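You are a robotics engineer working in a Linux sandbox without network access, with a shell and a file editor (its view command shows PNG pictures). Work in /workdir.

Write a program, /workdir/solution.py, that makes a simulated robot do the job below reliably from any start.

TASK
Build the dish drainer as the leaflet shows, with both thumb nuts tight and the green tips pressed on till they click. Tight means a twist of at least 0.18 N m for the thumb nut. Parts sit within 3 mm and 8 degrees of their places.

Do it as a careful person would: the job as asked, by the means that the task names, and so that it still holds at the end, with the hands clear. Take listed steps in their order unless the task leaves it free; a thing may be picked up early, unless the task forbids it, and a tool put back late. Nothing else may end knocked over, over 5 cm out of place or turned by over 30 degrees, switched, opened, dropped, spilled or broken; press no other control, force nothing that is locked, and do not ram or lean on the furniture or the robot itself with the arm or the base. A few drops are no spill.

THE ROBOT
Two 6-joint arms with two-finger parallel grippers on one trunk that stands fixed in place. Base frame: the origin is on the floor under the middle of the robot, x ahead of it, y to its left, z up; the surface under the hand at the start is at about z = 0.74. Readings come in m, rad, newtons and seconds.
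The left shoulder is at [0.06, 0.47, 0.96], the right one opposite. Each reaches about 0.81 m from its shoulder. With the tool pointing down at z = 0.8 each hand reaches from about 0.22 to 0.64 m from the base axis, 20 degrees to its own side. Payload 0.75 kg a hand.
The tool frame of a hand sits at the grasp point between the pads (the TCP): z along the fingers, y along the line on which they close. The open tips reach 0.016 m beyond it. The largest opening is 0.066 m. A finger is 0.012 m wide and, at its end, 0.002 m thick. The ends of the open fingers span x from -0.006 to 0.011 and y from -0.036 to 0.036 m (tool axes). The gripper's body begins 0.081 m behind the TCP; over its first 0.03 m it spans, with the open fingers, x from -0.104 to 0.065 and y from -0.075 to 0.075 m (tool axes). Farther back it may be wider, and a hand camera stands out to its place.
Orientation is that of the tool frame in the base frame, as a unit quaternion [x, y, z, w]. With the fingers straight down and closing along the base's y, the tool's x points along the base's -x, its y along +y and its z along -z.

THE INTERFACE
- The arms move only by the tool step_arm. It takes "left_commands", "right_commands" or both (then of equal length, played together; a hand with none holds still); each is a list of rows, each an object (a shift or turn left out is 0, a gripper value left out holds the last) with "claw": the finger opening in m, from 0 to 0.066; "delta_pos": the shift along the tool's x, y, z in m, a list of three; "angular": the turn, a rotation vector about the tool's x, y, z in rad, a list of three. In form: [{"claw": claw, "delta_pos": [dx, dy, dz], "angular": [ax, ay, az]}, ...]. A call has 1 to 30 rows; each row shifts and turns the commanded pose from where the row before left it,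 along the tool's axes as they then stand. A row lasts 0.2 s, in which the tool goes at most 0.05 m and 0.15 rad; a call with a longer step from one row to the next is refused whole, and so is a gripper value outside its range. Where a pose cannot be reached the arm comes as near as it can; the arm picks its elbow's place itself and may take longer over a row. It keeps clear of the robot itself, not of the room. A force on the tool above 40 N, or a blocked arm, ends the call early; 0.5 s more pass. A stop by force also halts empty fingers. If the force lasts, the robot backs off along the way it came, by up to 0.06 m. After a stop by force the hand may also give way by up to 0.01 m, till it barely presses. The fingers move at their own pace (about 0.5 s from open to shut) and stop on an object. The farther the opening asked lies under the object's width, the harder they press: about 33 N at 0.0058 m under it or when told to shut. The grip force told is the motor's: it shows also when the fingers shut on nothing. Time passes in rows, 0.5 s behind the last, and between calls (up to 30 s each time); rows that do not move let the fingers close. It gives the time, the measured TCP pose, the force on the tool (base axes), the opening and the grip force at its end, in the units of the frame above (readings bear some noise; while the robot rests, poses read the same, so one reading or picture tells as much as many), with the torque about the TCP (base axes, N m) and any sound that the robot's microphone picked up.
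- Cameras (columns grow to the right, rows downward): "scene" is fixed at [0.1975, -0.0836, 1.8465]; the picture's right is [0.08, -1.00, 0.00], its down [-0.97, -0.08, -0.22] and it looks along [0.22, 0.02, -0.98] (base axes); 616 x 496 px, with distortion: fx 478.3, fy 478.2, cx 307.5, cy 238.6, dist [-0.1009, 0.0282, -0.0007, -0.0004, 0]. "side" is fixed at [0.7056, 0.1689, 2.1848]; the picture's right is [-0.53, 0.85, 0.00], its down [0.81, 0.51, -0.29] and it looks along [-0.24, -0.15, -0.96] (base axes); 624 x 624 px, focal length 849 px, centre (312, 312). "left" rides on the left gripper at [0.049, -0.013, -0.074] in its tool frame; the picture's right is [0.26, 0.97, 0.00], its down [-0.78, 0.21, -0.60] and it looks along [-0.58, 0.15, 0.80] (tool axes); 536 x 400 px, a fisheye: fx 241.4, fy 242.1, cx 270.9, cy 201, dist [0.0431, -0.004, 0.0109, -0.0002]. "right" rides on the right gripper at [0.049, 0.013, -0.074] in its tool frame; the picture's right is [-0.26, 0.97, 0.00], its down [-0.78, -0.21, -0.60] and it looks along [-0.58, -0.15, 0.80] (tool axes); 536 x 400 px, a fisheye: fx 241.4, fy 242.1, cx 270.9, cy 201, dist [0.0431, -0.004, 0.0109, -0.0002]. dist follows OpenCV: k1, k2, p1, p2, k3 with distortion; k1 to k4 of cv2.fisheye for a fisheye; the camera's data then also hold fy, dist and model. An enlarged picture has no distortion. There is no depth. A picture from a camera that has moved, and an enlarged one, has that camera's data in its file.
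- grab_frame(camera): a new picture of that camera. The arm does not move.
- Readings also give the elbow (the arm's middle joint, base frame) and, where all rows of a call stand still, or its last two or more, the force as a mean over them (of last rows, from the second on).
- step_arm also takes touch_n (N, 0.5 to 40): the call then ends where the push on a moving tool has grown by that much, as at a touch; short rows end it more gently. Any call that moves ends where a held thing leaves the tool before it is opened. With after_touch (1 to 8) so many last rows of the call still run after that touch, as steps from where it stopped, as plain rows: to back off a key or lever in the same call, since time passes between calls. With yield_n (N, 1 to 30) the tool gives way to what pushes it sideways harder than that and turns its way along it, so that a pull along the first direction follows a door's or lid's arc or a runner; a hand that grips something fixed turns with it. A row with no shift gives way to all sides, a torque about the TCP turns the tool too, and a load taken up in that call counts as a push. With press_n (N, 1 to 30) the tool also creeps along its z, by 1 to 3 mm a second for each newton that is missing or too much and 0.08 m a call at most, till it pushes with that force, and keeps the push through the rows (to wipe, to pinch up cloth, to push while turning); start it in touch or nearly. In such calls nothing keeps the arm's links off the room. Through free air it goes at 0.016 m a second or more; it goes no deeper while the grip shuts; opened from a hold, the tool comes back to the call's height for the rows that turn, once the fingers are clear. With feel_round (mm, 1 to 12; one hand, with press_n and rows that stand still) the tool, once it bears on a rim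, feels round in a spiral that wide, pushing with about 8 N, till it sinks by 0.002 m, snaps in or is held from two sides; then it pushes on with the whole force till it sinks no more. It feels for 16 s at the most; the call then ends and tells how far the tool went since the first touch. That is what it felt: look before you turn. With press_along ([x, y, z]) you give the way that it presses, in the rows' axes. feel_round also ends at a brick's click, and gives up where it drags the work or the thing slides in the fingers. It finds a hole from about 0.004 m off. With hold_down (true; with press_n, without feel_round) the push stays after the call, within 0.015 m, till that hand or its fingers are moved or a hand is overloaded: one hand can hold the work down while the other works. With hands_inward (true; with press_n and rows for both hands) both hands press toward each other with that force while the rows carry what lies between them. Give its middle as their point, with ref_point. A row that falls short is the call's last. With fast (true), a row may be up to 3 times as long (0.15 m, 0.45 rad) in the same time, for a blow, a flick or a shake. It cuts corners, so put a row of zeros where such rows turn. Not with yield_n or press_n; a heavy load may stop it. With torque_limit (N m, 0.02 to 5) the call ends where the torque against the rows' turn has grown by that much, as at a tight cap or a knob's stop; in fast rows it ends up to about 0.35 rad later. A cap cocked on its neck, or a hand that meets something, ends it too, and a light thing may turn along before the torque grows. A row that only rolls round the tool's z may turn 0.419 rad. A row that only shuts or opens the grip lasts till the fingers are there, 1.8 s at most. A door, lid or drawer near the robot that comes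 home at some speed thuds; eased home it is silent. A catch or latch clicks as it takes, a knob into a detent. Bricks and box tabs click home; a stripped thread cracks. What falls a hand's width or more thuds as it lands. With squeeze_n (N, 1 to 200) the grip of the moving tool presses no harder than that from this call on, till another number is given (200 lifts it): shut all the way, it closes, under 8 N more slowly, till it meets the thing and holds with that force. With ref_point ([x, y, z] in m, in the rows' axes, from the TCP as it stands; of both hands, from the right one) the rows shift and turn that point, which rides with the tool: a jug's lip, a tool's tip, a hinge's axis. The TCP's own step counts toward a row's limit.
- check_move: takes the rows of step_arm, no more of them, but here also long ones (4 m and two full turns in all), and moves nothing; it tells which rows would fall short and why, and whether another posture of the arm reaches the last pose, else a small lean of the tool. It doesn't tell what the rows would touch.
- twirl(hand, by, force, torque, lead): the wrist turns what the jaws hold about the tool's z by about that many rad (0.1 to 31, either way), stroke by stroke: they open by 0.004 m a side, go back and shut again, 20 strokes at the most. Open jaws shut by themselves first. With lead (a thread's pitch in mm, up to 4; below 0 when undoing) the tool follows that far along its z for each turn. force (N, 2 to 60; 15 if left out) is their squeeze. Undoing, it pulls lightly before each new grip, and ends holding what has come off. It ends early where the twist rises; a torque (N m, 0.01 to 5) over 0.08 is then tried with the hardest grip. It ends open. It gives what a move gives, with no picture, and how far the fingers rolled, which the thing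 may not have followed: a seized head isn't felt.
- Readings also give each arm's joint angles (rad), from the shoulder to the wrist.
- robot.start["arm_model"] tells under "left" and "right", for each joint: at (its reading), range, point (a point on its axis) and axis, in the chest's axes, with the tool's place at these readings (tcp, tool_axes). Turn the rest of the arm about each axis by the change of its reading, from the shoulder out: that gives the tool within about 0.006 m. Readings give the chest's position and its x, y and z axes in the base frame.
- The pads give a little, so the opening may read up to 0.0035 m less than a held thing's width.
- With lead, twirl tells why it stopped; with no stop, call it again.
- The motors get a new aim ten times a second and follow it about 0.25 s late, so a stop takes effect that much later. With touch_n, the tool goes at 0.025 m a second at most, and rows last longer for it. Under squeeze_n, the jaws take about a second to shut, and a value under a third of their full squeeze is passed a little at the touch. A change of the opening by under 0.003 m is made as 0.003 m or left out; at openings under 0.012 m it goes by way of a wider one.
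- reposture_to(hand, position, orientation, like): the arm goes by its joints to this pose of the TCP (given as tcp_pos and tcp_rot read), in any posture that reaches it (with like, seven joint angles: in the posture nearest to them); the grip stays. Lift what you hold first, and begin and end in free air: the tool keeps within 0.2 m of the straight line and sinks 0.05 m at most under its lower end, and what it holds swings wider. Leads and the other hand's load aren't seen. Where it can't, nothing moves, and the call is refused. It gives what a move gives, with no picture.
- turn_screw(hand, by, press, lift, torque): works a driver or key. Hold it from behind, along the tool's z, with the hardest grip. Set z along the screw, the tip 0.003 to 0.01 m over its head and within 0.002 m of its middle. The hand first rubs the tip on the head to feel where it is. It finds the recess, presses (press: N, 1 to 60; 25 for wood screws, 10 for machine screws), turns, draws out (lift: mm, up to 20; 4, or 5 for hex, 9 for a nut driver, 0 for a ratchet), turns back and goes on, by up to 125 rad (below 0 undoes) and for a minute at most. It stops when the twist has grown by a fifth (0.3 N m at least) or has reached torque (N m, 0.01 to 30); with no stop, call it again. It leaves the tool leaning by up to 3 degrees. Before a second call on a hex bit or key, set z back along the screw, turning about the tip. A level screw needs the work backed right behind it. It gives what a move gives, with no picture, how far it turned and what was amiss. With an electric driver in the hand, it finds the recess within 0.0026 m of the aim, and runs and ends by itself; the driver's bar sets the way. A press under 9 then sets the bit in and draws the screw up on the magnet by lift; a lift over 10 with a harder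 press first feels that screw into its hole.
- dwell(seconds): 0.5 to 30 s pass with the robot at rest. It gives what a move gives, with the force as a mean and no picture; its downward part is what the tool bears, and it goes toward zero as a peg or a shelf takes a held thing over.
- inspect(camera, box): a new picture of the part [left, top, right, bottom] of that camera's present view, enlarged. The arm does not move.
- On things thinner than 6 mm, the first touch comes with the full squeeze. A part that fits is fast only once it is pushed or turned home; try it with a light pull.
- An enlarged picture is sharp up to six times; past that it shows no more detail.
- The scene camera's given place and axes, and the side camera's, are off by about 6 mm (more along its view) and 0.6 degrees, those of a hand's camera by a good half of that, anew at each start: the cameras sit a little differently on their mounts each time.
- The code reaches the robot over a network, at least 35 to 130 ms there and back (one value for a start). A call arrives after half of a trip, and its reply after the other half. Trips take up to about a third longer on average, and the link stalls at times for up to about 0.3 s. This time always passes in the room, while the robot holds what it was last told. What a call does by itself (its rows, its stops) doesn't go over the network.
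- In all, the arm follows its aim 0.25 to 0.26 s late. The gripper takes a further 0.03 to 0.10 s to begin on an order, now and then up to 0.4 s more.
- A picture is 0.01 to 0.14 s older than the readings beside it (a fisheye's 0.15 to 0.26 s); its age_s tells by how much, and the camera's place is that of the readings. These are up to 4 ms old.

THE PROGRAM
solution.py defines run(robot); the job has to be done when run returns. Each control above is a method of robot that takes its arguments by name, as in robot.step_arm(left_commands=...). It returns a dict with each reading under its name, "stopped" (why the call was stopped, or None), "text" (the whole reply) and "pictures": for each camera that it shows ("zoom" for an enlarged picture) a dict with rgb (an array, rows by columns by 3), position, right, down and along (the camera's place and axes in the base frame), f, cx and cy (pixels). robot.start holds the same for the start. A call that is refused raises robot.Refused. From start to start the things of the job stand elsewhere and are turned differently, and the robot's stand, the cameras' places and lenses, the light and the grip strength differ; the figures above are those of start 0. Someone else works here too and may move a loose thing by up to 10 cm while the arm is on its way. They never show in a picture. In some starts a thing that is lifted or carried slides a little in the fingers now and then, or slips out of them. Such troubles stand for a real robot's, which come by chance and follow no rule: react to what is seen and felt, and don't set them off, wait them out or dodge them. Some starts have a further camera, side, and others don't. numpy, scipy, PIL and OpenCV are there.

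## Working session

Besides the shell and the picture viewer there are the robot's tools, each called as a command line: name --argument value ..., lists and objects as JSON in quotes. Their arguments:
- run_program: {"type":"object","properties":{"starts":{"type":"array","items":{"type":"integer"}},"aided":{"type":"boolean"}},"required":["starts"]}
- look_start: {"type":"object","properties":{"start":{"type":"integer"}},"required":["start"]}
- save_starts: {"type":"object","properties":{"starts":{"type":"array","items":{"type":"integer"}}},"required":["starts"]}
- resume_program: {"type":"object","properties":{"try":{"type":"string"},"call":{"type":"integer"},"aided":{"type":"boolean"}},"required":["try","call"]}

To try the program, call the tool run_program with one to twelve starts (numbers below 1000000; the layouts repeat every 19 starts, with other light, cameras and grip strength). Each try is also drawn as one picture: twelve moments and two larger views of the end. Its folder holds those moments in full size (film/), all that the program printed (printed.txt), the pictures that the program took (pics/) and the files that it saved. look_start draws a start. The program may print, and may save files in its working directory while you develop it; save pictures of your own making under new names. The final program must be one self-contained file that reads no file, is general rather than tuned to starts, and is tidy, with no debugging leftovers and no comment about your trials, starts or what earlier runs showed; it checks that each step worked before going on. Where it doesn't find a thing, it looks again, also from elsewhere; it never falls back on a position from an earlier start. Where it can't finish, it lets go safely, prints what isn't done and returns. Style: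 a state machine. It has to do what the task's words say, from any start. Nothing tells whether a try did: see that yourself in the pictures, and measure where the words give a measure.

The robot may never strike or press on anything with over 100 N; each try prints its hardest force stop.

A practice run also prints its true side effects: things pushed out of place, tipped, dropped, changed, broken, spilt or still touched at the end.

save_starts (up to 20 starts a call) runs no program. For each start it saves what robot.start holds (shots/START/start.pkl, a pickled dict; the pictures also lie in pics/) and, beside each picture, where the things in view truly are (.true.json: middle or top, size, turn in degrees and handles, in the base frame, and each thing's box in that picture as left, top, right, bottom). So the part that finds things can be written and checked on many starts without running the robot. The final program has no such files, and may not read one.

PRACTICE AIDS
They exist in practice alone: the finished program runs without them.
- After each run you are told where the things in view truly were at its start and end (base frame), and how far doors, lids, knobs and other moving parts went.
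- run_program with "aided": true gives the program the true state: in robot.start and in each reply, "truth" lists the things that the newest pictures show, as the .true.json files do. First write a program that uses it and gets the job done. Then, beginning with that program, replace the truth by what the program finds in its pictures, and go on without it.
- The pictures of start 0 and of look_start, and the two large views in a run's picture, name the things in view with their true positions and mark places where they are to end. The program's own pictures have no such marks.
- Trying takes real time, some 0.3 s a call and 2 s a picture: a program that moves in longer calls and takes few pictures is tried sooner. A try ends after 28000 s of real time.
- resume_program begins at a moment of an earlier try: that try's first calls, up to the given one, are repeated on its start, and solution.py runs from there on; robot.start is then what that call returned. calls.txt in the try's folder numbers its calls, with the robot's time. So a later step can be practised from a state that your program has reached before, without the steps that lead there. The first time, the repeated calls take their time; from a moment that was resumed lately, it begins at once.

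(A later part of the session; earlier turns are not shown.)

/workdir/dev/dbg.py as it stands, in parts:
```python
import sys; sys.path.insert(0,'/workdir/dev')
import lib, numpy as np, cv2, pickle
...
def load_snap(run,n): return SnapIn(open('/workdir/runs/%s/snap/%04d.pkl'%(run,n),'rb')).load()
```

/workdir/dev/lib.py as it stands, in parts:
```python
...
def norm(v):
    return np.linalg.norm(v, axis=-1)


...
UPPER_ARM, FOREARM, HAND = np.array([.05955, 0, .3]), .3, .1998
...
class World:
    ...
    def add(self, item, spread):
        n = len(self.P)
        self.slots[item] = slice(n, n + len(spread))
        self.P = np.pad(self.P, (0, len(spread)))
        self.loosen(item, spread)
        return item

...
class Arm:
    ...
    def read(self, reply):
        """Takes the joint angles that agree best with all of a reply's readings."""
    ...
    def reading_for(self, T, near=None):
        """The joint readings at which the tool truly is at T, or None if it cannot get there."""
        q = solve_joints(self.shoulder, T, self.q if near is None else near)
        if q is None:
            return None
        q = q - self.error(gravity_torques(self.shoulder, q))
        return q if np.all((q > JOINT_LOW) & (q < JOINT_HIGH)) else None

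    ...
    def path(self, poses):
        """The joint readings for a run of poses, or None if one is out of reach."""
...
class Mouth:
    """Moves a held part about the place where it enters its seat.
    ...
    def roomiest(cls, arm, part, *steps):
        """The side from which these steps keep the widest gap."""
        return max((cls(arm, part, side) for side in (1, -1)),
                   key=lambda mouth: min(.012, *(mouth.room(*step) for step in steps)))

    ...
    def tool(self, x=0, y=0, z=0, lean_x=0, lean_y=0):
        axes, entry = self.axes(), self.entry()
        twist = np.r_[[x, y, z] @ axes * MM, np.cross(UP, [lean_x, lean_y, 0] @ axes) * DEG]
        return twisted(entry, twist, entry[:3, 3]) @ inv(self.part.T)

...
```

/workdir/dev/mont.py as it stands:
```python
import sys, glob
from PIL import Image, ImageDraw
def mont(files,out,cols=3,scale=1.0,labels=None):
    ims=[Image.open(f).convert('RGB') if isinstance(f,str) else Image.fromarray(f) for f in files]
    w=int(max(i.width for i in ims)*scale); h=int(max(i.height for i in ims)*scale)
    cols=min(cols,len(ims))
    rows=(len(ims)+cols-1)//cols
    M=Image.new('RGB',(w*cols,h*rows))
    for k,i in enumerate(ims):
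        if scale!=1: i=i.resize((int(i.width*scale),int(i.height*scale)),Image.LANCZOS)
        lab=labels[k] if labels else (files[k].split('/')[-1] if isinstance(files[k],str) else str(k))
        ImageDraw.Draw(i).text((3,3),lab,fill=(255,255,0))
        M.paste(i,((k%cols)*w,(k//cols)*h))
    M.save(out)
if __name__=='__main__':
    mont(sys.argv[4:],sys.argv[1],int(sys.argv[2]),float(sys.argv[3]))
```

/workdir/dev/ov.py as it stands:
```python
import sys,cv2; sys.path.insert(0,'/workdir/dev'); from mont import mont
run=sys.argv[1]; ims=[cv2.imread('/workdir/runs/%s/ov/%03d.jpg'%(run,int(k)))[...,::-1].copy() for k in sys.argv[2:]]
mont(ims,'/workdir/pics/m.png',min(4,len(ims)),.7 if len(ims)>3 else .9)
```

```bash
cd /workdir; sed -n '/== call 389 fetch/,/== call 463/p' runs/031_start18/out.txt | sed 's/  */ /g; s/\[ /[/g' | cut -c1-130 | head -34; grep -n "== call" runs/031_start17/out.txt | head -30
```

```text
678 == call 389 fetch hoop
683 grasp [0. 2.5 99. ] 0
687 see 115 l hoop OK sh 0.88 d [0. 0.4 0.5] [0.2 -0. -0.1]
690 at [0.89 -0.17 -0.11 -0.08 -0.07 -0.01]
694 see 116 l hoop OK sh 0.88 d [0.1 -0.5 -0.2] [0.1 -0.4 -0.3]
694 held [1.41 0.17 0.01 0.43 0.08 -0.01] 10.9 32.4
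694 == call 397 carry hoop
694 == call 397 lean_in hoop
700 see 117 l base OK sh 0.93 d [0.5 0.1 0.6] [-0. 0.1 -0.1]
700 see 118 l base OK sh 0.97 d [-0.1 -0.2 -0.5] [0. -0. 0.1]
700 see 119 l hoop OK sh 0.89 d [0. 0. 0.1] [-0. -0. 0.2]
704 see 120 l hoop OK sh 0.91 d [0.1 0.1 -0.1] [-0.1 0.2 0. ]
704 hover [0.15 -1.43 5.9 ]
706 down [-0.21 -1.4 -2.31]
709 drag [-0.21 0.21 -2.81]
712 see 121 l hoop OK sh 0.89 d [0.4 -0.2 -0. ] [0.4 0.8 0.5]
712 right [3.03 0.64 -0.6 ] 0
716 see 122 l base OK sh 0.99 d [0.4 0.4 -0.1] [0. 0. -0.1]
716 see 123 l hoop OK sh 0.90 d [-0. 0. 0.] [0. -0. 0.]
720 see 124 l hoop OK sh 0.91 d [-0. 0.1 -0.1] [-0.1 0. -0. ]
720 hover [-0.78 -2.54 6.48]
722 down [-1.01 -1.03 -3.82]
725 drag [-0.15 -0.14 -2.33]
728 see 125 l hoop OK sh 0.91 d [0. -0.3 -0.2] [0.7 -0. 0.1]
728 right [4.31 0.68 -0.35] 1
732 see 126 l base OK sh 0.99 d [-0.4 -0.1 -0.4] [0.1 -0.1 -0.1]
732 see 127 l hoop OK sh 0.89 d [0. -0. -0.] [0. -0. -0.]
736 see 128 l hoop OK sh 0.90 d [-0. -0. 0.1] [0. 0. -0.]
736 hover [0.79 -1.29 5.58]
738 down [-1.18 -1.16 -4.32]
741 drag [-0.37 -0.14 -2.79]
743 see 129 l hoop OK sh 0.95 d [0.1 -0.2 -0.2] [0.5 0.1 0.1]
743 right [3.37 0.31 -0.37] 2
748 see 130 l base OK sh 0.99 d [-0.1 0.3 -0.1] [0. -0. -0.]
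1:0 == call 0 survey 
15:44 == call 23 choose 
16:44 == call 23 shift_base post
19:54 == call 27 drag_base post
31:68 == call 40 choose post
32:68 == call 40 fetch post
38:81 == call 47 carry post
39:81 == call 47 lean_in post
90:183 == call 110 recover post
92:188 == call 114 carry post
93:188 == call 114 lean_in post
144:284 == call 176 recover post
146:288 == call 180 carry post
147:288 == call 180 lean_in post
198:384 == call 242 recover post
200:389 == call 246 carry post
201:389 == call 246 lean_in post
252:485 == call 308 recover post
254:489 == call 312 carry post
255:489 == call 312 lean_in post
264:500 == call 319 recover post
266:504 == call 323 carry post
267:504 == call 323 lean_in post
308:577 == call 370 recover post
310:582 == call 374 carry post
311:582 == call 374 lean_in post
314:584 == call 376 recover post
316:588 == call 380 carry post
317:588 == call 380 lean_in post
320:590 == call 382 give_up post
```

```bash
cd /workdir; sed -n '32,92p' runs/031_start17/out.txt | sed 's/  */ /g; s/\[ /[/g' | cut -c1-130; python3 dev/ov.py 031_start18 116 119 120 121 123 124 125 129
```

```text
68 == call 40 fetch post
68 grasp [6.01 -0. 79.55] 45
73 see 015 r post OK sh 0.93 d [-0.4 1.1 3.4] [0.5 1.8 -0. ]
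77 at [0.23 0.07 -0.7 0.01 0.2 0.06]
81 see 016 r post OK sh 0.97 d [-1.1 -0.8 0.5] [-1.2 -5.2 1. ]
81 held [0.18 -0.84 0.36 3.96 -0.26 3.85] 12.9 31
81 == call 47 carry post
81 == call 47 lean_in post
89 see 017 r base OK sh 1.00 d [-0.3 0.1 0.1] [0. 0. -0.1]
89 see 018 r base OK sh 0.98 d [0.9 -0.3 0.2] [-0.2 0. -0.1]
89 see 019 r post OK sh 0.78 d [0.3 0.7 -0.6] [0.5 -0.3 0.2]
93 see 020 r post OK sh 0.72 d [0.1 0.1 -0.2] [-0. 0. 0.]
93 hover [-1.06 -2.55 8.11]
95 down [-1.55 -2.66 -0.98]
98 drag [0.16 -0.34 -0.78]
100 see 021 r post OK sh 0.91 d [0.3 -0.1 -0.1] [0.1 0.1 0.7]
100 right [4. 2.28 -1.62] 0
105 see 022 r base OK sh 0.93 d [0. 0.1 -0. ] [-0. -0. 0.]
105 see 023 r post OK sh 0.80 d [-0.4 -2. 0.3] [0. 0.1 -0. ]
108 see 024 r post OK sh 0.70 d [-0. -0.1 0.1] [-0.1 -0.2 0. ]
108 hover [-0.31 -2.94 8.25]
111 down [-0.98 -1.74 -0.84]
113 drag [-0.56 -0.61 -1.25]
116 see 025 r post OK sh 0.85 d [0.1 -0.1 -0.6] [1. -0.3 0.3]
116 right [2.73 3.22 -1.65] 1
120 see 026 r base OK sh 0.92 d [0.8 -0.5 -1. ] [0.1 0. 0.1]
120 see 027 r post OK sh 0.78 d [-0.1 -0.5 0.2] [0. 0.1 -0. ]
124 see 028 r post OK sh 0.73 d [0. 0.3 0. ] [-0. 0. -0.]
124 hover [-1.62 -2.97 9.53]
126 down [-0.75 -1.78 -1.13]
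129 drag [-0.66 -0.01 -0.68]
131 see 029 r post OK sh 0.87 d [-0.1 -0.1 -0.6] [1.3 -0.2 -0.3]
131 right [2.68 1.38 -1.66] 2
136 see 030 r base OK sh 0.93 d [-0.7 0.3 0.4] [-0. -0. -0.]
136 see 031 r post OK sh 0.79 d [-0. 0.3 0.1] [-0.3 -0.1 0. ]
140 see 032 r post OK sh 0.73 d [0.1 0.3 -0.3] [0.1 -0.1 0. ]
140 hover [-3.27 -2.48 6.61]
142 down [-1.48 -1.88 -0.85]
144 drag [8.11 11.23 -0.17]
147 see 033 r post OK sh 0.87 d [0.1 -0.2 -0.4] [1. -0.1 0.2]
147 right [3.04 0.73 -1.44] 3
152 see 034 r base OK sh 0.93 d [0.1 -0. -0.2] [0. 0. 0.]
152 see 035 r post OK sh 0.79 d [-0. 0.1 0. ] [0.1 -0. -0.1]
155 see 036 r post OK sh 0.74 d [0. 0.2 -0.1] [0.2 0.1 -0. ]
155 hover [-1.95 -2.65 9.69]
158 down [-1.01 -2.34 -0.44]
160 drag [2.22 0.15 -0.71]
163 see 037 r post OK sh 0.89 d [-0.4 -0.1 -0.6] [1.3 -0.2 -0.7]
163 right [1.97 1.23 -1.21] 4
168 see 038 r base OK sh 0.93 d [-0.4 0.1 -0.1] [0. -0. -0.]
168 see 039 r post OK sh 0.75 d [-0.1 -0.3 0.1] [-0.5 0.3 -0. ]
171 see 040 r post OK sh 0.72 d [-0. -0.2 0. ] [0.3 -0.1 0. ]
171 hover [-0.55 -2.31 7.81]
174 down [-0.87 -2.66 -1.45]
176 drag [0.22 1.42 -0.61]
179 see 041 r post OK sh 0.81 d [-0.1 0. -0.3] [1. -0.2 -0.2]
179 right [-0.54 1.18 -1.87] 5
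183 SETBACK lean_in the post did not find its hole
183 == call 110 recover post
188 see 042 r post OK sh 0.76 d [1.1 4.7 -3.6] [3. -1.6 0.3]
188 == call 114 carry post
```

View /workdir/pics/m.png

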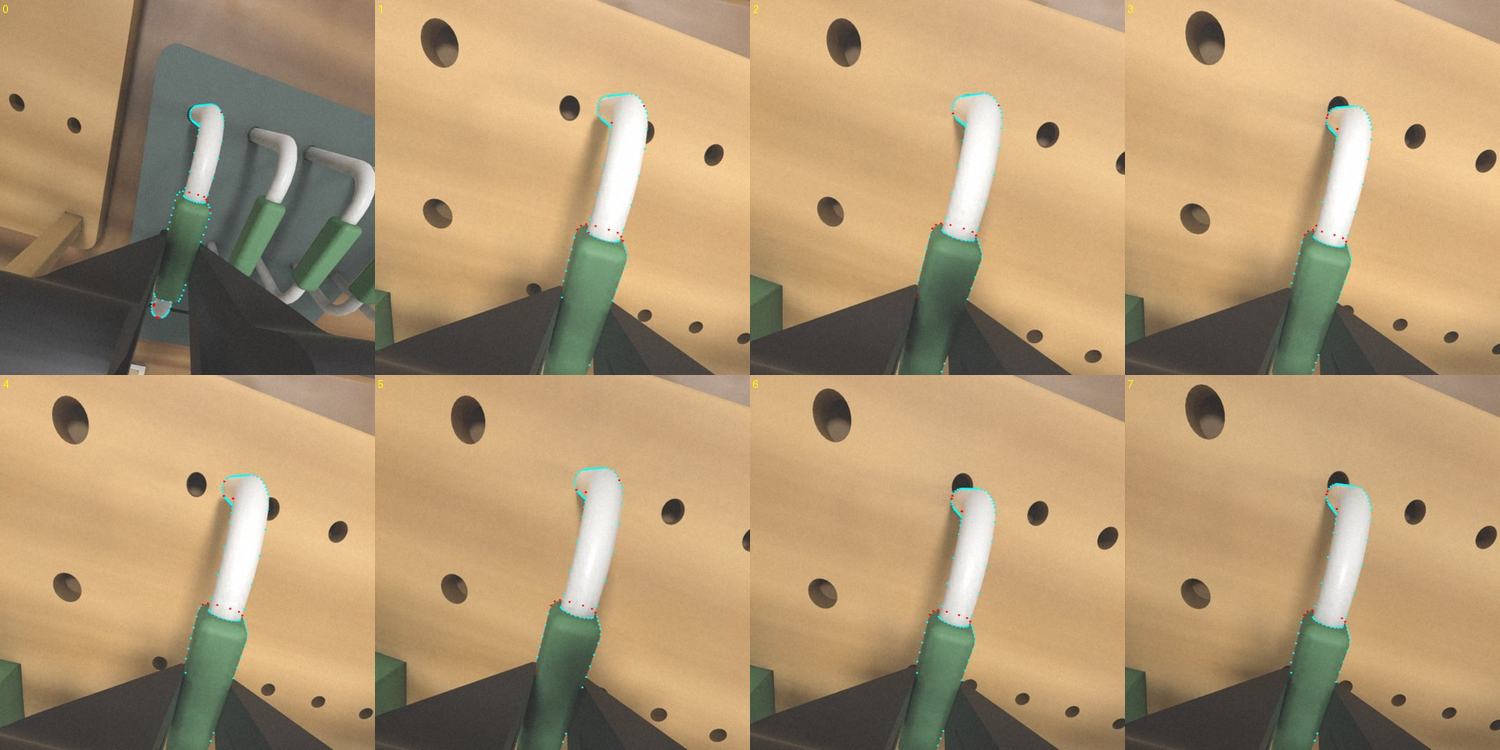

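```bash
cd /workdir; cat > dev/h1.py <<'E'
import sys,re,glob; sys.path.insert(0,'/workdir/dev')
from dbg import *
kind=sys.argv[1]
for f in sorted(glob.glob('/workdir/runs/031_start*/out.txt')):
    run=f.split('/')[-2]; L=open(f).read().splitlines(); seen=set()
    for i,l in enumerate(L):
        m=re.match(r'\d+ == call (\d+) lean_in %s'%kind,l)
        if not m: continue
        job,_=load_snap(run,int(m[1])); part=job.part; k=job.parts.index(part)
        if k in seen or (kind=='hoop' and k>8): continue
        seen.add(k); arm=part.parent; lean=part.kind.lean
        mouth=Mouth.roomiest(arm,part,(0,5,0,*lean),(-4,14,18))
        out=[]
        for st in ((0,0,0,*lean),(0,0,-7,0,0)):
            T=mouth.tool(*st); q=arm.reading_for(T); out.append('%.3f %s'%(norm(T[:3,3]-T[:3,2]*HAND-arm.shoulder),None if q is None else q.round(2)))
        r=[re.sub(' +',' ',x.split(' ',1)[1]) for x in L[i:i+12] if re.match(r'\d+ (down|drag|right) ',x)][:3]
        print(run[9:],k,'%+d'%mouth.side,*out,*r)
E
python3 dev/h1.py hoop; python3 dev/h1.py post
```

```text
11 7 +1 0.521 [-0.96  0.64  1.28 -0.15  1.03 -0.88] 0.569 [-1.04  0.84  0.91  0.    1.37 -0.99] down [ 0.21 -0.34 -2.44] drag [ 0.04 0.19 -2.88] right [ 1.93 0.62 -0.91] 0
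11 8 +1 0.507 [-0.89  0.59  1.37 -0.25  1.07 -0.75] 0.552 [-0.97  0.76  1.06 -0.08  1.36 -0.9 ] down [ 0.96 -2.81 -1.2 ] drag [ 0.58 0.97 -2.35] right [ 2.48 1.26 -0.85] 0
12 7 +1 0.524 [-0.98  0.68  1.24 -0.08  1.1  -0.68] 0.566 [-1.06  0.85  0.92  0.1   1.38 -0.84] down [ 1.32 -2.49 -0.97] drag [ 0.28 1.3 -3.16] right [ 0.47 0.52 -11.42] 0
12 8 +1 0.505 [-0.92  0.61  1.36 -0.1   1.06 -0.6 ] 0.545 [-1.01  0.76  1.1   0.09  1.3  -0.78] down [-1.48 -1.58 -0.41] drag [ 1.95 2.33 -0.35] right [-0.56 0.73 -7.64] 0
13 7 +1 0.519 [-0.95  0.65  1.29 -0.18  1.07 -0.69] 0.561 [-1.04  0.82  0.97 -0.    1.35 -0.85] down [-0.38 -1.4 -2.83] drag [-0.23 0.62 -3.06] right [ 2.97 -0.7 0. ] 0
13 8 +1 0.497 [-0.91  0.57  1.42 -0.18  1.03 -0.64] 0.538 [-1.    0.72  1.15  0.01  1.27 -0.81] down [-0.32 -1.34 -1.64] drag [ 0.27 0.34 -1.64] right [ 2.37 1.91 -0.41] 0
14 7 +1 0.502 [-0.95  0.59  1.38 -0.18  1.02 -0.63] 0.543 [-1.03  0.74  1.11  0.01  1.27 -0.8 ] down [-0.42 -1.76 -2.47] drag [-0.33 0.27 -2.69] right [ 2.39 -0.85 -0.4 ] 0
14 8 +1 0.480 [-0.9   0.52  1.5  -0.19  0.98 -0.57] 0.520 [-0.99  0.66  1.27  0.01  1.21 -0.77] down [-0.49 -1.91 -2.22] drag [-0.11 0.64 -2.49] right [ -1.11 0.56 -10.99] 0
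15 7 +1 0.514 [-1.01  0.62  1.34 -0.09  0.99 -0.97] 0.565 [-1.07  0.83  0.95  0.04  1.34 -1.06] down [-0.05 -2.11 -1.32] drag [ 0.13 0.79 -2.82] right [ 4.91 1.24 -0.87] 0
15 8 +1 0.496 [-0.94  0.55  1.44 -0.19  1.01 -0.85] 0.545 [-1.01  0.73  1.12 -0.04  1.32 -0.99] down [-0.38 -2.42 -0.92] drag [ 0.29 0.12 -2.08] right [ 4.92 1.9 -0.84] 0
16 7 +1 0.513 [-0.94  0.62  1.32 -0.2   1.05 -0.59] 0.552 [-1.03  0.78  1.05 -0.01  1.3  -0.76] down [ 0.87 -2.84 -0.89] drag [ 1.54 0.49 -1.03] right [ 4. 1.56 -0.43] 0
16 8 +1 0.490 [-0.89  0.55  1.46 -0.2   1.   -0.54] 0.528 [-0.99  0.68  1.23 -0.    1.21 -0.73] down [ 0.2 -1.12 -3.59] drag [-0.22 0.01 -2.74] right [ 0.19 -1.55 -1.68] 0
18 7 +1 0.523 [-0.95  0.66  1.25 -0.22  1.07 -0.81] 0.571 [-1.02  0.86  0.88 -0.06  1.39 -0.94] down [-0.21 -1.4 -2.31] drag [-0.21 0.21 -2.81] right [ 3.03 0.64 -0.6 ] 0
18 8 +1 0.495 [-0.9   0.56  1.42 -0.24  0.99 -0.74] 0.541 [-0.98  0.73  1.13 -0.07  1.27 -0.9 ] down [-0.65 -1.76 -1.63] drag [-0.11 0.62 -2.57] right [ 0.28 0.17 -8.61] 0
4 7 +1 0.501 [-0.98  0.58  1.39 -0.2   0.99 -0.86] 0.552 [-1.05  0.77  1.05 -0.06  1.31 -1.  ] down [-0.7 -0.44 -2.99] drag [-0.15 0.64 -3.02] right [-0.65 0.63 -8.19] 0
4 8 +1 0.473 [-0.94  0.49  1.55 -0.21  0.93 -0.81] 0.522 [-1.02  0.66  1.26 -0.05  1.21 -0.97] down [ 0.26 -2.38 -0.95] drag [ 0.2 1.01 -3.61] right [ 0.04 0.06 -9.99] 0
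5 7 +1 0.516 [-0.97  0.64  1.29 -0.13  1.09 -0.59] 0.556 [-1.05  0.8   1.    0.05  1.34 -0.75] down [ 0.25 -1.31 -2.97] drag [ 0.05 0.16 -1.99] right [ 5.54 3.48 -0.46] 0
5 8 +1 0.491 [-0.92  0.56  1.44 -0.14  1.03 -0.55] 0.530 [-1.01  0.69  1.2   0.05  1.25 -0.73] down [-0.52 -1.15 -3.18] drag [-0.49 0.01 -2.84] right [-0.27 -1.09 -8.38] 0
9 7 +1 0.526 [-0.94  0.67  1.24 -0.18  1.1  -0.64] 0.568 [-1.03  0.85  0.91 -0.01  1.38 -0.79] down [-1.1 -1.49 -0.61] drag [ 0.21 0.67 -1.62] right [-0.28 0.27 -7.7 ] 0
9 8 +1 0.502 [-0.89  0.59  1.38 -0.2   1.04 -0.57] 0.543 [-0.98  0.74  1.12 -0.01  1.28 -0.75] down [-0.04 -2.87 -0.62] drag [ 0.44 0.6 -1.21] right [-0.52 0.23 -9.28] 0
1 0 +1 0.586 [ 0.93  1.06  0.7   0.34  0.68 -0.76] 0.590 [ 0.85  1.11  0.65  0.62  0.75 -0.9 ] down [-0.63 -3.01 -1.16] drag [ 0.25 0.2 -2.07] right [ 0.16 0.39 -11.88] 0
1 1 +1 0.539 [ 0.92  0.76  1.14 -0.22  1.13 -0.49] 0.547 [ 0.82  0.79  1.07  0.    1.17 -0.67] down [-0.61 -2.43 -1.51] drag [ 0.21 0.21 -1.48] right [-0.57 0.88 -8.46] 0
11 0 +1 0.590 [ 0.87  1.08  0.66  0.44  0.82 -0.9 ] 0.599 [ 0.79  1.18  0.51  0.66  0.95 -0.95] down [-2.64 -1.62 -4.06] drag [ 7.75 15.57 -0.95]
11 1 +1 0.561 [ 0.86  0.84  0.98 -0.15  1.35 -0.52] 0.568 [ 0.76  0.88  0.91  0.05  1.39 -0.66] down [-0.85 -2.16 0.2 ] drag [-0.07 0.52 -2.14] right [ -0.24 0.76 -10.53] 0
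12 0 +1 0.584 [ 0.92  1.06  0.72  0.22  0.63 -0.58] 0.583 [ 0.84  1.08  0.74  0.56  0.64 -0.78] down [ 0.49 -4.15 0.35] drag [ 7.58 19.36 4.89] right [3.42 3.5 0.8 ] 0
12 1 +1 0.562 [ 0.9   0.86  0.96 -0.2   1.32 -0.36] 0.563 [ 0.81  0.86  0.95 -0.    1.31 -0.51] down [-0.83 -2.63 0.55] drag [-0.4 0.5 -3.72] right [ -0.28 -0.01 -10.19] 0
13 0 +1 0.585 [ 0.92  1.07  0.73  0.26  0.65 -0.73] 0.584 [ 0.84  1.09  0.74  0.59  0.67 -0.93] down [-0.04 -2.1 -0.98] drag [-0.75 -0.04 -3.05] right [-0.21 -0.71 -9.48] 0
13 1 +1 0.564 [ 0.91  0.86  0.95 -0.23  1.36 -0.48] 0.566 [ 0.82  0.88  0.92 -0.03  1.36 -0.63] down [-0.72 -2.25 -0.12] drag [ 0.11 0.84 -1.8 ] right [-1.24 0.28 -9.21] 0
14 0 +1 0.582 [ 0.95  1.07  0.76  0.31  0.54 -0.67] 0.581 [ 0.88  1.09  0.77  0.68  0.57 -0.9 ] down [-0.04 -2.74 -0.5 ] drag [-0.35 0.51 -3.17] right [ -0.05 -0.19 -12.66] 0
14 1 +1 0.537 [ 0.92  0.75  1.15 -0.17  1.09 -0.35] 0.538 [ 0.82  0.76  1.15  0.06  1.08 -0.53] down [-0.84 -2.94 0.15] drag [ 0.07 0.29 -1.51] right [-0.09 -0.18 -8.69] 0
15 0 +1 0.575 [ 0.91  0.99  0.84  0.47  0.68 -0.89] 0.582 [ 0.84  1.06  0.76  0.73  0.78 -1.01] down [ 1.07 -2.99 -0.17] drag [-0.45 0.15 -4.04] right [ -0.31 -0.61 -11.99] 0
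15 1 +1 0.538 [ 0.89  0.75  1.15 -0.14  1.17 -0.61] 0.554 [ 0.79  0.81  1.03  0.07  1.27 -0.77] down [-1.67 -2.87 0.38] drag [-1.73 -2.36 0.53] right [-2.36 0.06 -0.18] 0
16 0 +1 0.575 [ 0.92  1.02  0.84  0.32  0.48 -0.75] 0.573 [ 0.85  1.04  0.86  0.73  0.5  -1.02] down [-0.34 -2.97 -0.8 ] drag [ 0.15 -0.1 -1.82] right [ 0.16 -0.4 -11.58] 0
16 1 +1 0.564 [ 0.93  0.86  0.95 -0.22  1.34 -0.37] 0.561 [ 0.83  0.85  0.97 -0.02  1.3  -0.51] down [-1.27 -2.57 -2.22] drag [ 0.03 0.02 -2.47] right [-0.64 0.31 -9.35] 0
17 0 +1 0.581 [ 0.91  1.03  0.78  0.49  0.74 -1.07] 0.593 [ 0.84  1.14  0.61  0.68  0.89 -1.1 ] down [-1.55 -2.66 -0.98] drag [ 0.16 -0.34 -0.78] right [ 4. 2.28 -1.62] 0
18 0 +1 0.590 [ 0.91  1.08  0.67  0.36  0.73 -0.77] 0.595 [ 0.83  1.15  0.58  0.61  0.82 -0.87] down [-0.68 -2.92 -1.27] drag [ 4.95 7.48 -0.43] right [ 5.87 6.49 -1.78] 0
18 1 +1 0.561 [ 0.91  0.85  0.97 -0.2   1.29 -0.46] 0.568 [ 0.81  0.88  0.91 -0.    1.33 -0.6 ] down [-0.24 -3.23 0.16] drag [ 0.22 0.37 -0.48] right [-0.16 -0.25 -9.91] 0
4 0 +1 0.582 [ 0.94  1.04  0.75  0.42  0.7  -0.88] 0.588 [ 0.87  1.11  0.68  0.69  0.78 -1.  ] down [-0.79 -2.93 -0.6 ] drag [-0.56 0.37 -4.43] right [ 0.09 -0.04 -8.49] 0
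4 1 +1 0.556 [ 0.93  0.83  1.01 -0.18  1.28 -0.54] 0.564 [ 0.84  0.87  0.93  0.02  1.33 -0.69] down [-0.68 -2.53 -0.12] drag [-0.19 0.04 -2.1 ] right [ -0.89 -0.43 -11.44] 0
5 0 +1 0.586 [ 0.87  1.08  0.72  0.43  0.66 -0.71] 0.585 [ 0.8   1.1   0.73  0.77  0.68 -0.91] down [ 0.13 -3.16 -0.7 ] drag [ 0.53 -0. 0.08] right [3.43 1.54 0.68] 0
5 1 +1 0.571 [ 0.87  0.89  0.88 -0.12  1.45 -0.38] 0.571 [ 0.78  0.9   0.88  0.08  1.44 -0.51] down [ 0.26 -3.14 0.42] drag [ 2.65 0.21 -1.03] right [-1.08 -0.67 -8.47] 0
9 0 +1 0.591 [ 0.91  1.1   0.64  0.22  0.73 -0.62] 0.590 [ 0.84  1.12  0.65  0.53  0.74 -0.8 ] down [-0.55 -1.88 -1.2 ] drag [ 0.24 -0.03 -1.94] right [ -0.5 0.39 -10.03] 0
9 1 +1 0.550 [ 0.89  0.81  1.06 -0.22  1.25 -0.44] 0.554 [ 0.8   0.83  1.02 -0.01  1.26 -0.6 ] down [-0.74 -2.45 -1.13] drag [-0.33 0.18 -0.91] right [-1.35 1.11 -6.99] 0
```

```bash
cd /workdir; python3 dev/st.py 030 | tail -1; diff dev/src_030/f_arm.py src/f_arm.py; sed -n '/def lean_in/,/def approach/p' dev/src_030/h_job.py;  sed -n '/^class Mouth/,$p' dev/src_030/g_kinds.py; grep -n "HOOPS =\|POSTS =" dev/src_030/g_kinds.py
```

```text
{'post': [16], 'rail': [7, 1], 'cup': [5], 'divider': [5], 'hoop': [25, 4, 1], 'peg': [16], 'tip': [14]}
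41c41
<         self.q, self.bias, self.claw, self.snapped = None, np.zeros(6), .066, False
---
>         self.q, self.bias, self.claw, self.heard = None, np.zeros(6), .066, ''
141c141
<             self.snapped |= 'snap' in str(reply.get('heard'))
---
>             self.heard += str(reply.get('heard', ''))
181c181
<             self.slide(self.raised(self.pose(), self.pose()[2, 3] + .03))
---
>             self.lift(.03)
203a204,206
> 
>     def lift(self, height):
>         self.slide(self.raised(self.pose(), self.pose()[2, 3] + height), .007)
    def lean_in(self):
        """Leans a part, dips its low edge into the hole, draws it to the wall and sets it upright."""
        arm, part = self.arms[self.part.side], self.part
        lean = part.kind.lean
        mouths = sorted((Mouth(arm, part, side) for side in (1, -1)),
                        key=lambda mouth: -min(mouth.room(0, 5, 0, *lean), .012))
        mouth = mouths[0]
        arm.travel(mouth.tool(-4, 14, 18))
        if not self.see_board(arm, self.base):
            raise Setback('the base is not to be seen')
        for attempt in range(12):
            self.sight(mouth, True)
            x = self.world.rng.normal(-.6, .15 * min(attempt, 4))
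            short = (x - .12 * lean[0], -2)
            arm.slide(mouth.tool(*short, 7, *lean), .005)
            self.sight(mouth, False)
            note('hover', mouth.offset())
            mouth.push((*short, 7, *lean), (4, (*short, -1.2, *lean), (0, 0, 0)), (2, (*short, -1.4, *lean), (0, 0, -1.5)))
            note('down', mouth.offset())
            mouth.push((*short, -1.4, *lean), (5, (x + .4, .3, -2.2, *lean), (0, 2.5, -1.5)), (1, (x + .4, .3, -2.2, *lean), (0, 2.5, -1.5)))
            note('drag', mouth.offset())
            mouth.push((x + .4, .3, -2.2, *lean), (4, (0, 0, -3.5, 0, 0), (0, 1, -3)), (3, (0, 0, -7, 0, 0), (0, 0, -3)))
            self.sight(mouth, False)
            note('right', mouth.offset(), attempt)
            if mouth.offset()[2] < -4:
                return self.push_home
            arm.relax()
            arm.slide(above(arm.pose(), .012), .004)
            arm.slide(mouth.tool(-4, 14, 18), .007)
        raise Setback(f'the {part.name} did not find its hole')

    def lower_in(self):
        """Lowers a part straight into its seat, until all of its foot has passed the mouth."""
        arm, part = self.arms[self.part.side], self.part
        mouth, foot = Mouth(arm, part), part.shape.skin[part.shape.skin[:, 2] < MM]
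        arm.travel(mouth.tool(0, 22, 18))
        self.see_board(arm, self.base)
        if part.holder is not self.base:
            self.see(arm, part.holder, [(spreads(.3, (.7, .7, .5)),)])
        for attempt in range(12):
            x, y = self.world.rng.normal(size=2) * .2 * min(attempt, 5)
            arm.slide(mouth.tool(x, y, 7), .005)
            self.see_held(arm, part)
            note('hover', mouth.offset(), twist_between(mouth.entry(), part.pose(), UP)[3:] / DEG)
            mouth.push((x, y, 7, 0, 0), (6, (x, y, -6, 0, 0), (0, 0, 0)))
            self.see_held(arm, part)
            note('down', mouth.offset(), twist_between(mouth.entry(), part.pose(), UP)[3:] / DEG, attempt)
            if at(inv(mouth.entry()) @ part.pose(), foot)[:, 2].max() < -2 * MM:
                return self.push_home
            arm.slide(above(arm.pose(), .012), .004)
        raise Setback(f'the {part.name} did not find its seat')

    def push_home(self):
        """Pushes a part down in short steps, harder where it sticks, until it sits."""
        arm, part = self.arms[self.part.side], self.part
        mouth, force, arm.snapped = Mouth(arm, part), 3, False
        while force < (32 if part.kind is TIPS else 16):
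            before = mouth.offset()[2]
            mouth.push((0, 0, before, 0, 0), (4, (0, 0, max(before - 9, -part.kind.depth), 0, 0), (0, 0, -force)))
            self.see_held(arm, part)
            note('home', force, mouth.offset(), arm.force)
            stuck, left = mouth.offset()[2] > before - 1, mouth.offset()[2] + part.kind.depth
            if arm.snapped if part.kind is TIPS else stuck and left < .6 * force:
                return self.let_go
            force += 4 * stuck
        raise Setback(f'the {part.name} does not go home')

    def let_go(self):
        arm, part = self.arms[self.part.side], self.part
        self.release(arm, part, part.holder, part.seat, spreads((.6, .6, 2), (1, 1, 1)))
        self.see_board(arm, self.base)
        self.see(arm, part)
        note('seated', twist_between(part.seat, part.T, part.seat[:3, 3]) * [1e3, 1e3, 1e3, 57, 57, 57])
        part.fitted = True
        return self.choose


def note(*words):
    pass
class Mouth:
    """Moves a held part about the place where it enters its seat.

    Steps are (x, y, z) in mm and leans toward x and y in degrees. x points away from the
    shoulder, y to one side along the line on which the fingers close, z up.
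    """

    def __init__(self, arm, part, side=1):
        self.arm, self.part, self.side = arm, part, side

    def entry(self):
        return above(self.part.goal(), self.part.kind.depth * MM)

    def axes(self):
        entry = self.entry()
        y = unit((entry @ inv(self.part.T))[:3, 1] * [1, 1, 0])
        x = np.cross(y, UP)
        return np.array([x * np.sign(x @ (entry[:3, 3] - self.arm.shoulder)), y * self.side, UP])

    def tool(self, x=0, y=0, z=0, lean_x=0, lean_y=0):
        axes, entry = self.axes(), self.entry()
        twist = np.r_[[x, y, z] @ axes * MM, np.cross(UP, [lean_x, lean_y, 0] @ axes) * DEG]
        return twisted(entry, twist, entry[:3, 3]) @ inv(self.part.T)

    def offset(self):
        return self.axes() @ (self.part.pose() - self.entry())[:3, 3] / MM

    def room(self, *step):
        """The gap that hand and part keep at a step; none if the hand cannot get there."""
        T = self.tool(*step)
        if self.arm.reading_for(T) is None:
            return -1
        movers = [(self.arm.shape, T), (self.part.shape, T @ self.part.T)]
        return self.arm.world.clearance(movers, [self.arm, self.part, self.part.holder])

    def push(self, start, *stages):
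        """Goes from a step through stages, each a count of rows, a step and the force to bear with by then."""
        here, steps = np.r_[start, 0, 0, 0], []
        for count, step, force in stages:
            steps += list(np.linspace(here, np.r_[step, force], count + 1)[1:])
            here = steps[-1]
        path, self.arm.target = self.arm.path([self.tool(*step[:5]) for step in steps]), self.arm.q
        if path is None:
            raise Setback(f'the seat of the {self.part.name} lies beyond the hand')
        return self.arm.follow(path, [(step[5:] @ self.axes(), self.entry()[:3, 3]) for step in steps])


26:POSTS = Kind('post', POST, 14, [(0, 0, z) for z in (70, 85, 100, 115)], SQUARE, 18, (5, 10), range(0, 71, 5))
32:HOOPS = Kind('hoop', HOOP, 12, [(0, 0, 88)], ACROSS, 18, (0, 12))
```

```bash
cd /workdir; c(){ sed 's/  */ /g; s/\[ /[/g' | cut -c1-125; }; for s in 5 12; do echo "--- $s"; n=$(grep -n "SETBACK start_nut" runs/031_start$s/out.txt | head -1 | cut -d: -f1); sed -n "$((n-26)),$((n+14))p" runs/031_start$s/out.txt | c; done; echo '--- 14';  n=$(grep -n "SETBACK" runs/031_start14/out.txt | head -1 | cut -d: -f1); sed -n "$((n-14)),$((n+45))p" runs/031_start14/out.txt | c
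```

```text
--- 5
396 see 073 l thumb nut OK sh 0.80 d [-0.2 0.4 -2. ] [-1.2 0.2 -0.1]
396 seated [0.37 -0.42 1.8 0.93 0.7 0.18]
396 == call 232 choose thumb nut
396 == call 232 fetch thumb nut
405 grasp [-0.26 0.97 22. ] 0
408 see 074 r thumb nut OK sh 0.69 d [0.1 0.6 0.3] [0.4 -0.2 0.2] k0 [0.69 0.73]
412 at [-0.89 -1.43 -0.36 -0.07 0.26 -0.17]
415 see 075 r thumb nut OK sh 0.77 d [-1.7 1.4 0.6] [-0.2 -0. 0.1]
415 held [-1.07 0.46 -0.67 -0.13 -0.13 0.15] 26.7 25.9
415 == call 242 carry thumb nut
415 == call 242 start_nut thumb nut
420 see 076 r base OK sh 0.65 d [-0.4 -1.5 -0.1] [0.1 -0.1 0.1] k0 [0.65 0.67]
420 see 077 r post OK sh 0.58 d [1.3 0.7 0.8] [-0.1 0.3 -0.8] k0 [0.58 0.47]
420 see 078 r thumb nut OK sh 0.85 d [0. -0. 0.1] [0.2 0.1 -0.3]
425 see 079 r thumb nut OK sh 0.74 d [0. 0. -0.] [0. 0.2 -0.2]
428 on [2.12 1.59 -1.93] 0
430 see 080 r thumb nut OK sh 0.64 d [-0. 0. 0.] [-0.2 0.2 0.2]
432 on [0.58 1.63 -1.8 ] 1
434 see 081 r thumb nut OK sh 0.68 d [0. -0. -0.2] [0. 0. 0.1]
436 on [1.54 1.41 -1.68] 2
438 see 082 r thumb nut OK sh 0.71 d [-0. 0.1 0.1] [-0.4 0.1 0.4]
440 on [2.89 2.2 -1.94] 3
442 see 083 r thumb nut OK sh 0.72 d [0. 0.1 0.1] [-0.1 0.1 0.1]
444 on [3.56 1.67 -1.77] 4
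446 see 084 r thumb nut OK sh 0.78 d [-0. -0.2 -0.4] [0.4 -0.3 -0.4]
449 on [-2.2 2.48 -1.62] 5
449 SETBACK start_nut the thumb nut did not find its stud
449 == call 266 recover thumb nut
455 == call 270 search thumb nut
461 see 085 r base OK sh 0.81 d [-0.4 -1. -0.3] [0.1 -0.2 0.4] k0 [0.81 0.82]
461 see 086 r thumb nut OK sh 0.83 d [-1.4 1.3 0.2] [-0.4 -0.1 0.1]
461 == call 273 regrip_nut thumb nut
468 see 087 r thumb nut OK sh 0.86 d [1.2 0.4 0.5] [-0.5 0. -0.3]
468 regrip [1.01 -1.45 144.72] [4.69 -0.93 37.23]
474 == call 280 turn_nut thumb nut
479 stroke 7.446 [-1.9 -0.38 5.45] 2.589 26.7 False
480 == call 282 regrip_nut thumb nut
484 see 088 r thumb nut OK sh 0.77 d [2. 0.8 -1.1] [-0.2 -0.5 0.3]
484 regrip [0.48 -1.7 143.13] [-0.87 -0.45 1.43]
488 == call 288 turn_nut thumb nut
493 stroke 6.228 [-0.14 -0.43 5.83] 2.592 26.7 False
--- 12
249 see 067 r base OK sh 0.94 d [-0.5 -0.1 -0.1] [0. -0. 0.]
249 see 068 r thumb nut OK sh 0.77 d [-0.3 -0.2 -0.2] [-0. 0.4 -0.7]
252 set [-0.24 -0.24 0.38 -0.04 0.1 -0.07]
257 == call 167 fetch thumb nut
263 grasp [1. 0. 22.] 0
269 see 069 l thumb nut OK sh 0.83 d [2. 0. 0.4] [-0. 0.1 0.1]
272 at [-1.11 0.25 -0.29 0.33 0.12 -0.05]
276 see 070 l thumb nut OK sh 0.82 d [-0.5 0.2 0.1] [-0. 0.3 0.3]
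276 held [-0.96 0.35 -0.21 -0.3 -0.22 -0.01] 27 32.7
276 == call 175 carry thumb nut
276 == call 175 start_nut thumb nut
279 see 071 l base OK sh 0.77 d [-0.9 0.3 0.4] [0. -0.1 -0.2] k0 [0.77 0.78]
279 see 072 l post OK sh 0.66 d [0.2 0.6 0.6] [0.8 0.4 -0.2] k0 [0.66 0.67]
279 see 073 l thumb nut OK sh 0.87 d [-0. -0. 0.1] [-0.1 0.1 0. ]
286 see 074 l thumb nut OK sh 0.85 d [-0. 0. -0.] [0.1 -0. -0. ]
289 on [1.13 -0.84 -1.59] 0
290 see 075 l thumb nut OK sh 0.78 d [-0. -0. -0.] [0.1 0.4 0. ]
293 on [1.78 -0.2 -1.57] 1
294 see 076 l thumb nut OK sh 0.80 d [0. 0. -0.] [-0.1 -0.1 0.1]
297 on [-0.66 -1.59 -1.64] 2
299 see 077 l thumb nut OK sh 0.75 d [0. -0. -0.] [0.4 -0.4 0.8]
301 on [0.65 -0.75 -1.91] 3
303 see 078 l thumb nut OK sh 0.76 d [-0. 0. -0.1] [0.2 0.1 0.2]
306 on [-1.43 -0.48 -1.56] 4
307 see 079 l thumb nut OK sh 0.83 d [0. 0.1 -0.1] [0.1 0.2 0.1]
310 on [2.17 1.72 -1.48] 5
310 SETBACK start_nut the thumb nut did not find its stud
310 == call 199 recover thumb nut
316 == call 203 search thumb nut
320 see 080 l base OK sh 0.89 d [-0. -0.8 -0.3] [0. 0.1 0.1]
320 see 081 l tray OK sh 0.85 d [-0.5 2.4 0.8] [-0. -0. 0.]
320 see 082 l thumb nut OK sh 0.84 d [1.3 -0.9 0.3] [0.1 0. -0.2]
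320 == call 206 regrip_nut thumb nut
326 see 083 l thumb nut OK sh 0.81 d [0.5 -0.7 -1.6] [0.1 -0.2 -0.4]
326 regrip [-0.71 -1. 144.1 ] [1.44 0.22 38.62]
333 == call 213 turn_nut thumb nut
337 stroke 7.864 [0.13 -0.23 6.75] 2.59 27 False
338 == call 215 regrip_nut thumb nut
343 see 084 l thumb nut OK sh 0.69 d [0.7 0.3 0. ] [-2. 0.6 0.1]
343 regrip [0.06 -0.95 144.9 ] [1.01 -0.86 0.75]
348 == call 221 turn_nut thumb nut
--- 14
324 == call 186 regrip_nut thumb nut
330 see 060 l thumb nut OK sh 0.66 d [1.1 -0.8 0.8] [-0.4 0.1 -0.2]
330 regrip [0.81 -0.5 139.2 ] [0.54 0.05 1.17]
334 == call 192 turn_nut thumb nut
344 stroke 2.056 [0.41 -0.72 2.53] 2.595 26.7 False
346 == call 195 regrip_nut thumb nut
351 see 061 l thumb nut OK sh 0.72 d [0.8 -1.6 1.8] [-0.8 -0.7 -0.3]
351 regrip [0.49 -0.23 137.93] [0.18 -1.49 1.4 ]
355 == call 201 turn_nut thumb nut
360 TEXT step_arm ['stopped in row 16 (left hand): the torque grew by the amount asked; the commanded pose is now the measure
360 stroke 0.7902 [-1.66 0.52 1.06] -0.8577 26.7 True
370 == call 204 regrip_nut thumb nut
374 see 062 l thumb nut OK sh 0.76 d [1.8 -0.6 2.2] [-1.7 -0. -0.1]
374 regrip [0.52 -1.74 139.38] [3.54 -0.37 3.18]
377 SETBACK regrip_nut the fingers missed the thumb nut
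377 == call 209 recover thumb nut
383 == call 213 search thumb nut
390 see 063 l base OK sh 0.88 d [-0.5 0.4 -0. ] [-0. -0. -0.]
390 see 064 l tray OK sh 0.73 d [0.5 -0.8 -0.3] [0. 0.1 -0.1] k0 [0.73 0.75]
390 see 065 l thumb nut OK sh 0.90 d [-0.2 0.5 1.2] [0.2 0. -0.6]
390 == call 218 regrip_nut thumb nut
397 see 066 l thumb nut OK sh 0.74 d [-0.6 -1. -0.2] [-0. -0. -0.1]
397 regrip [0.4 -0.88 138.91] [1.83 0.6 37.34]
404 == call 225 turn_nut thumb nut
405 TEXT step_arm ['stopped in row 3 (left hand): the torque grew by the amount asked; the commanded pose is now the measured
405 stroke 1.284 [-1.57 0.11 2.89] -2.51 26.7 True
408 TEXT step_arm ['stopped in row 9 (left hand): the torque grew by the amount asked; the commanded pose is now the measured
408 tight [-0.49 1.61 2.56] -2.313 26.7
408 == call 227 let_go thumb nut
412 == call 230 check thumb nut
412 see 067 l base OK sh 0.76 d [-0.4 -0. -0.7] [0.1 0. -0. ] k0 [0.76 0.76]
412 see 068 l thumb nut OK sh 0.84 d [0.7 0.9 -0.8] [-0.6 -1. -0.1]
412 seated [-0.06 -0.57 1.16 0.45 0.93 -0.36]
412 == call 232 choose thumb nut
412 == call 232 fetch thumb nut
421 grasp [-0.26 0.97 22. ] 0
424 see 069 r thumb nut OK sh 0.81 d [-0.3 0.8 0.1] [0.5 -1. 1. ]
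428 at [0. -0.13 -0.11 -0.06 0.16 0.21]
432 see 070 r thumb nut OK sh 0.80 d [0.1 0.1 -0.2] [-0.3 -0.1 0.2]
432 held [0.22 0.25 -0.2 -0.01 -0.45 0.44] 26.7 25.4
432 == call 242 carry thumb nut
432 == call 242 start_nut thumb nut
436 see 071 r base OK sh 0.77 d [-0.6 0.1 -0.4] [0. -0.1 -0. ] k0 [0.77 0.81]
436 see 072 r post OK sh 0.91 d [0.7 1. 0.8] [0.4 0.1 -0.5]
436 see 073 r thumb nut OK sh 0.53 d [0.3 -0.2 1.5] [0.3 0.2 0.4] k0 [0.53 0.51]
441 see 074 r thumb nut OK sh 0.74 d [-0.3 0.3 -1.5] [-0.2 -0.4 -0.1]
444 on [0.92 0.27 -1.65] 0
446 see 075 r thumb nut OK sh 0.68 d [-0. -0.1 0.1] [-0.1 0.1 0. ]
448 on [2.08 0.63 -1.96] 1
450 see 076 r thumb nut OK sh 0.67 d [0. 0. -0.1] [-0.1 0. 0.1]
452 on [1.31 0.29 -1.61] 2
454 see 077 r thumb nut OK sh 0.73 d [0. -0.1 -0.1] [0.5 -0.1 -0.3]
457 on [-1.71 0.16 -1.7 ] 3
458 see 078 r thumb nut OK sh 0.64 d [0. 0.1 -0. ] [0.3 0.1 0. ]
461 on [1.87 1.25 -1.79] 4
462 see 079 r thumb nut OK sh 0.67 d [-0. 0.1 0. ] [-0.1 0.2 0.1]
465 on [3.65 0.86 -1.56] 5
465 SETBACK start_nut the thumb nut did not find its stud
465 == call 266 recover thumb nut
471 == call 270 search thumb nut
```

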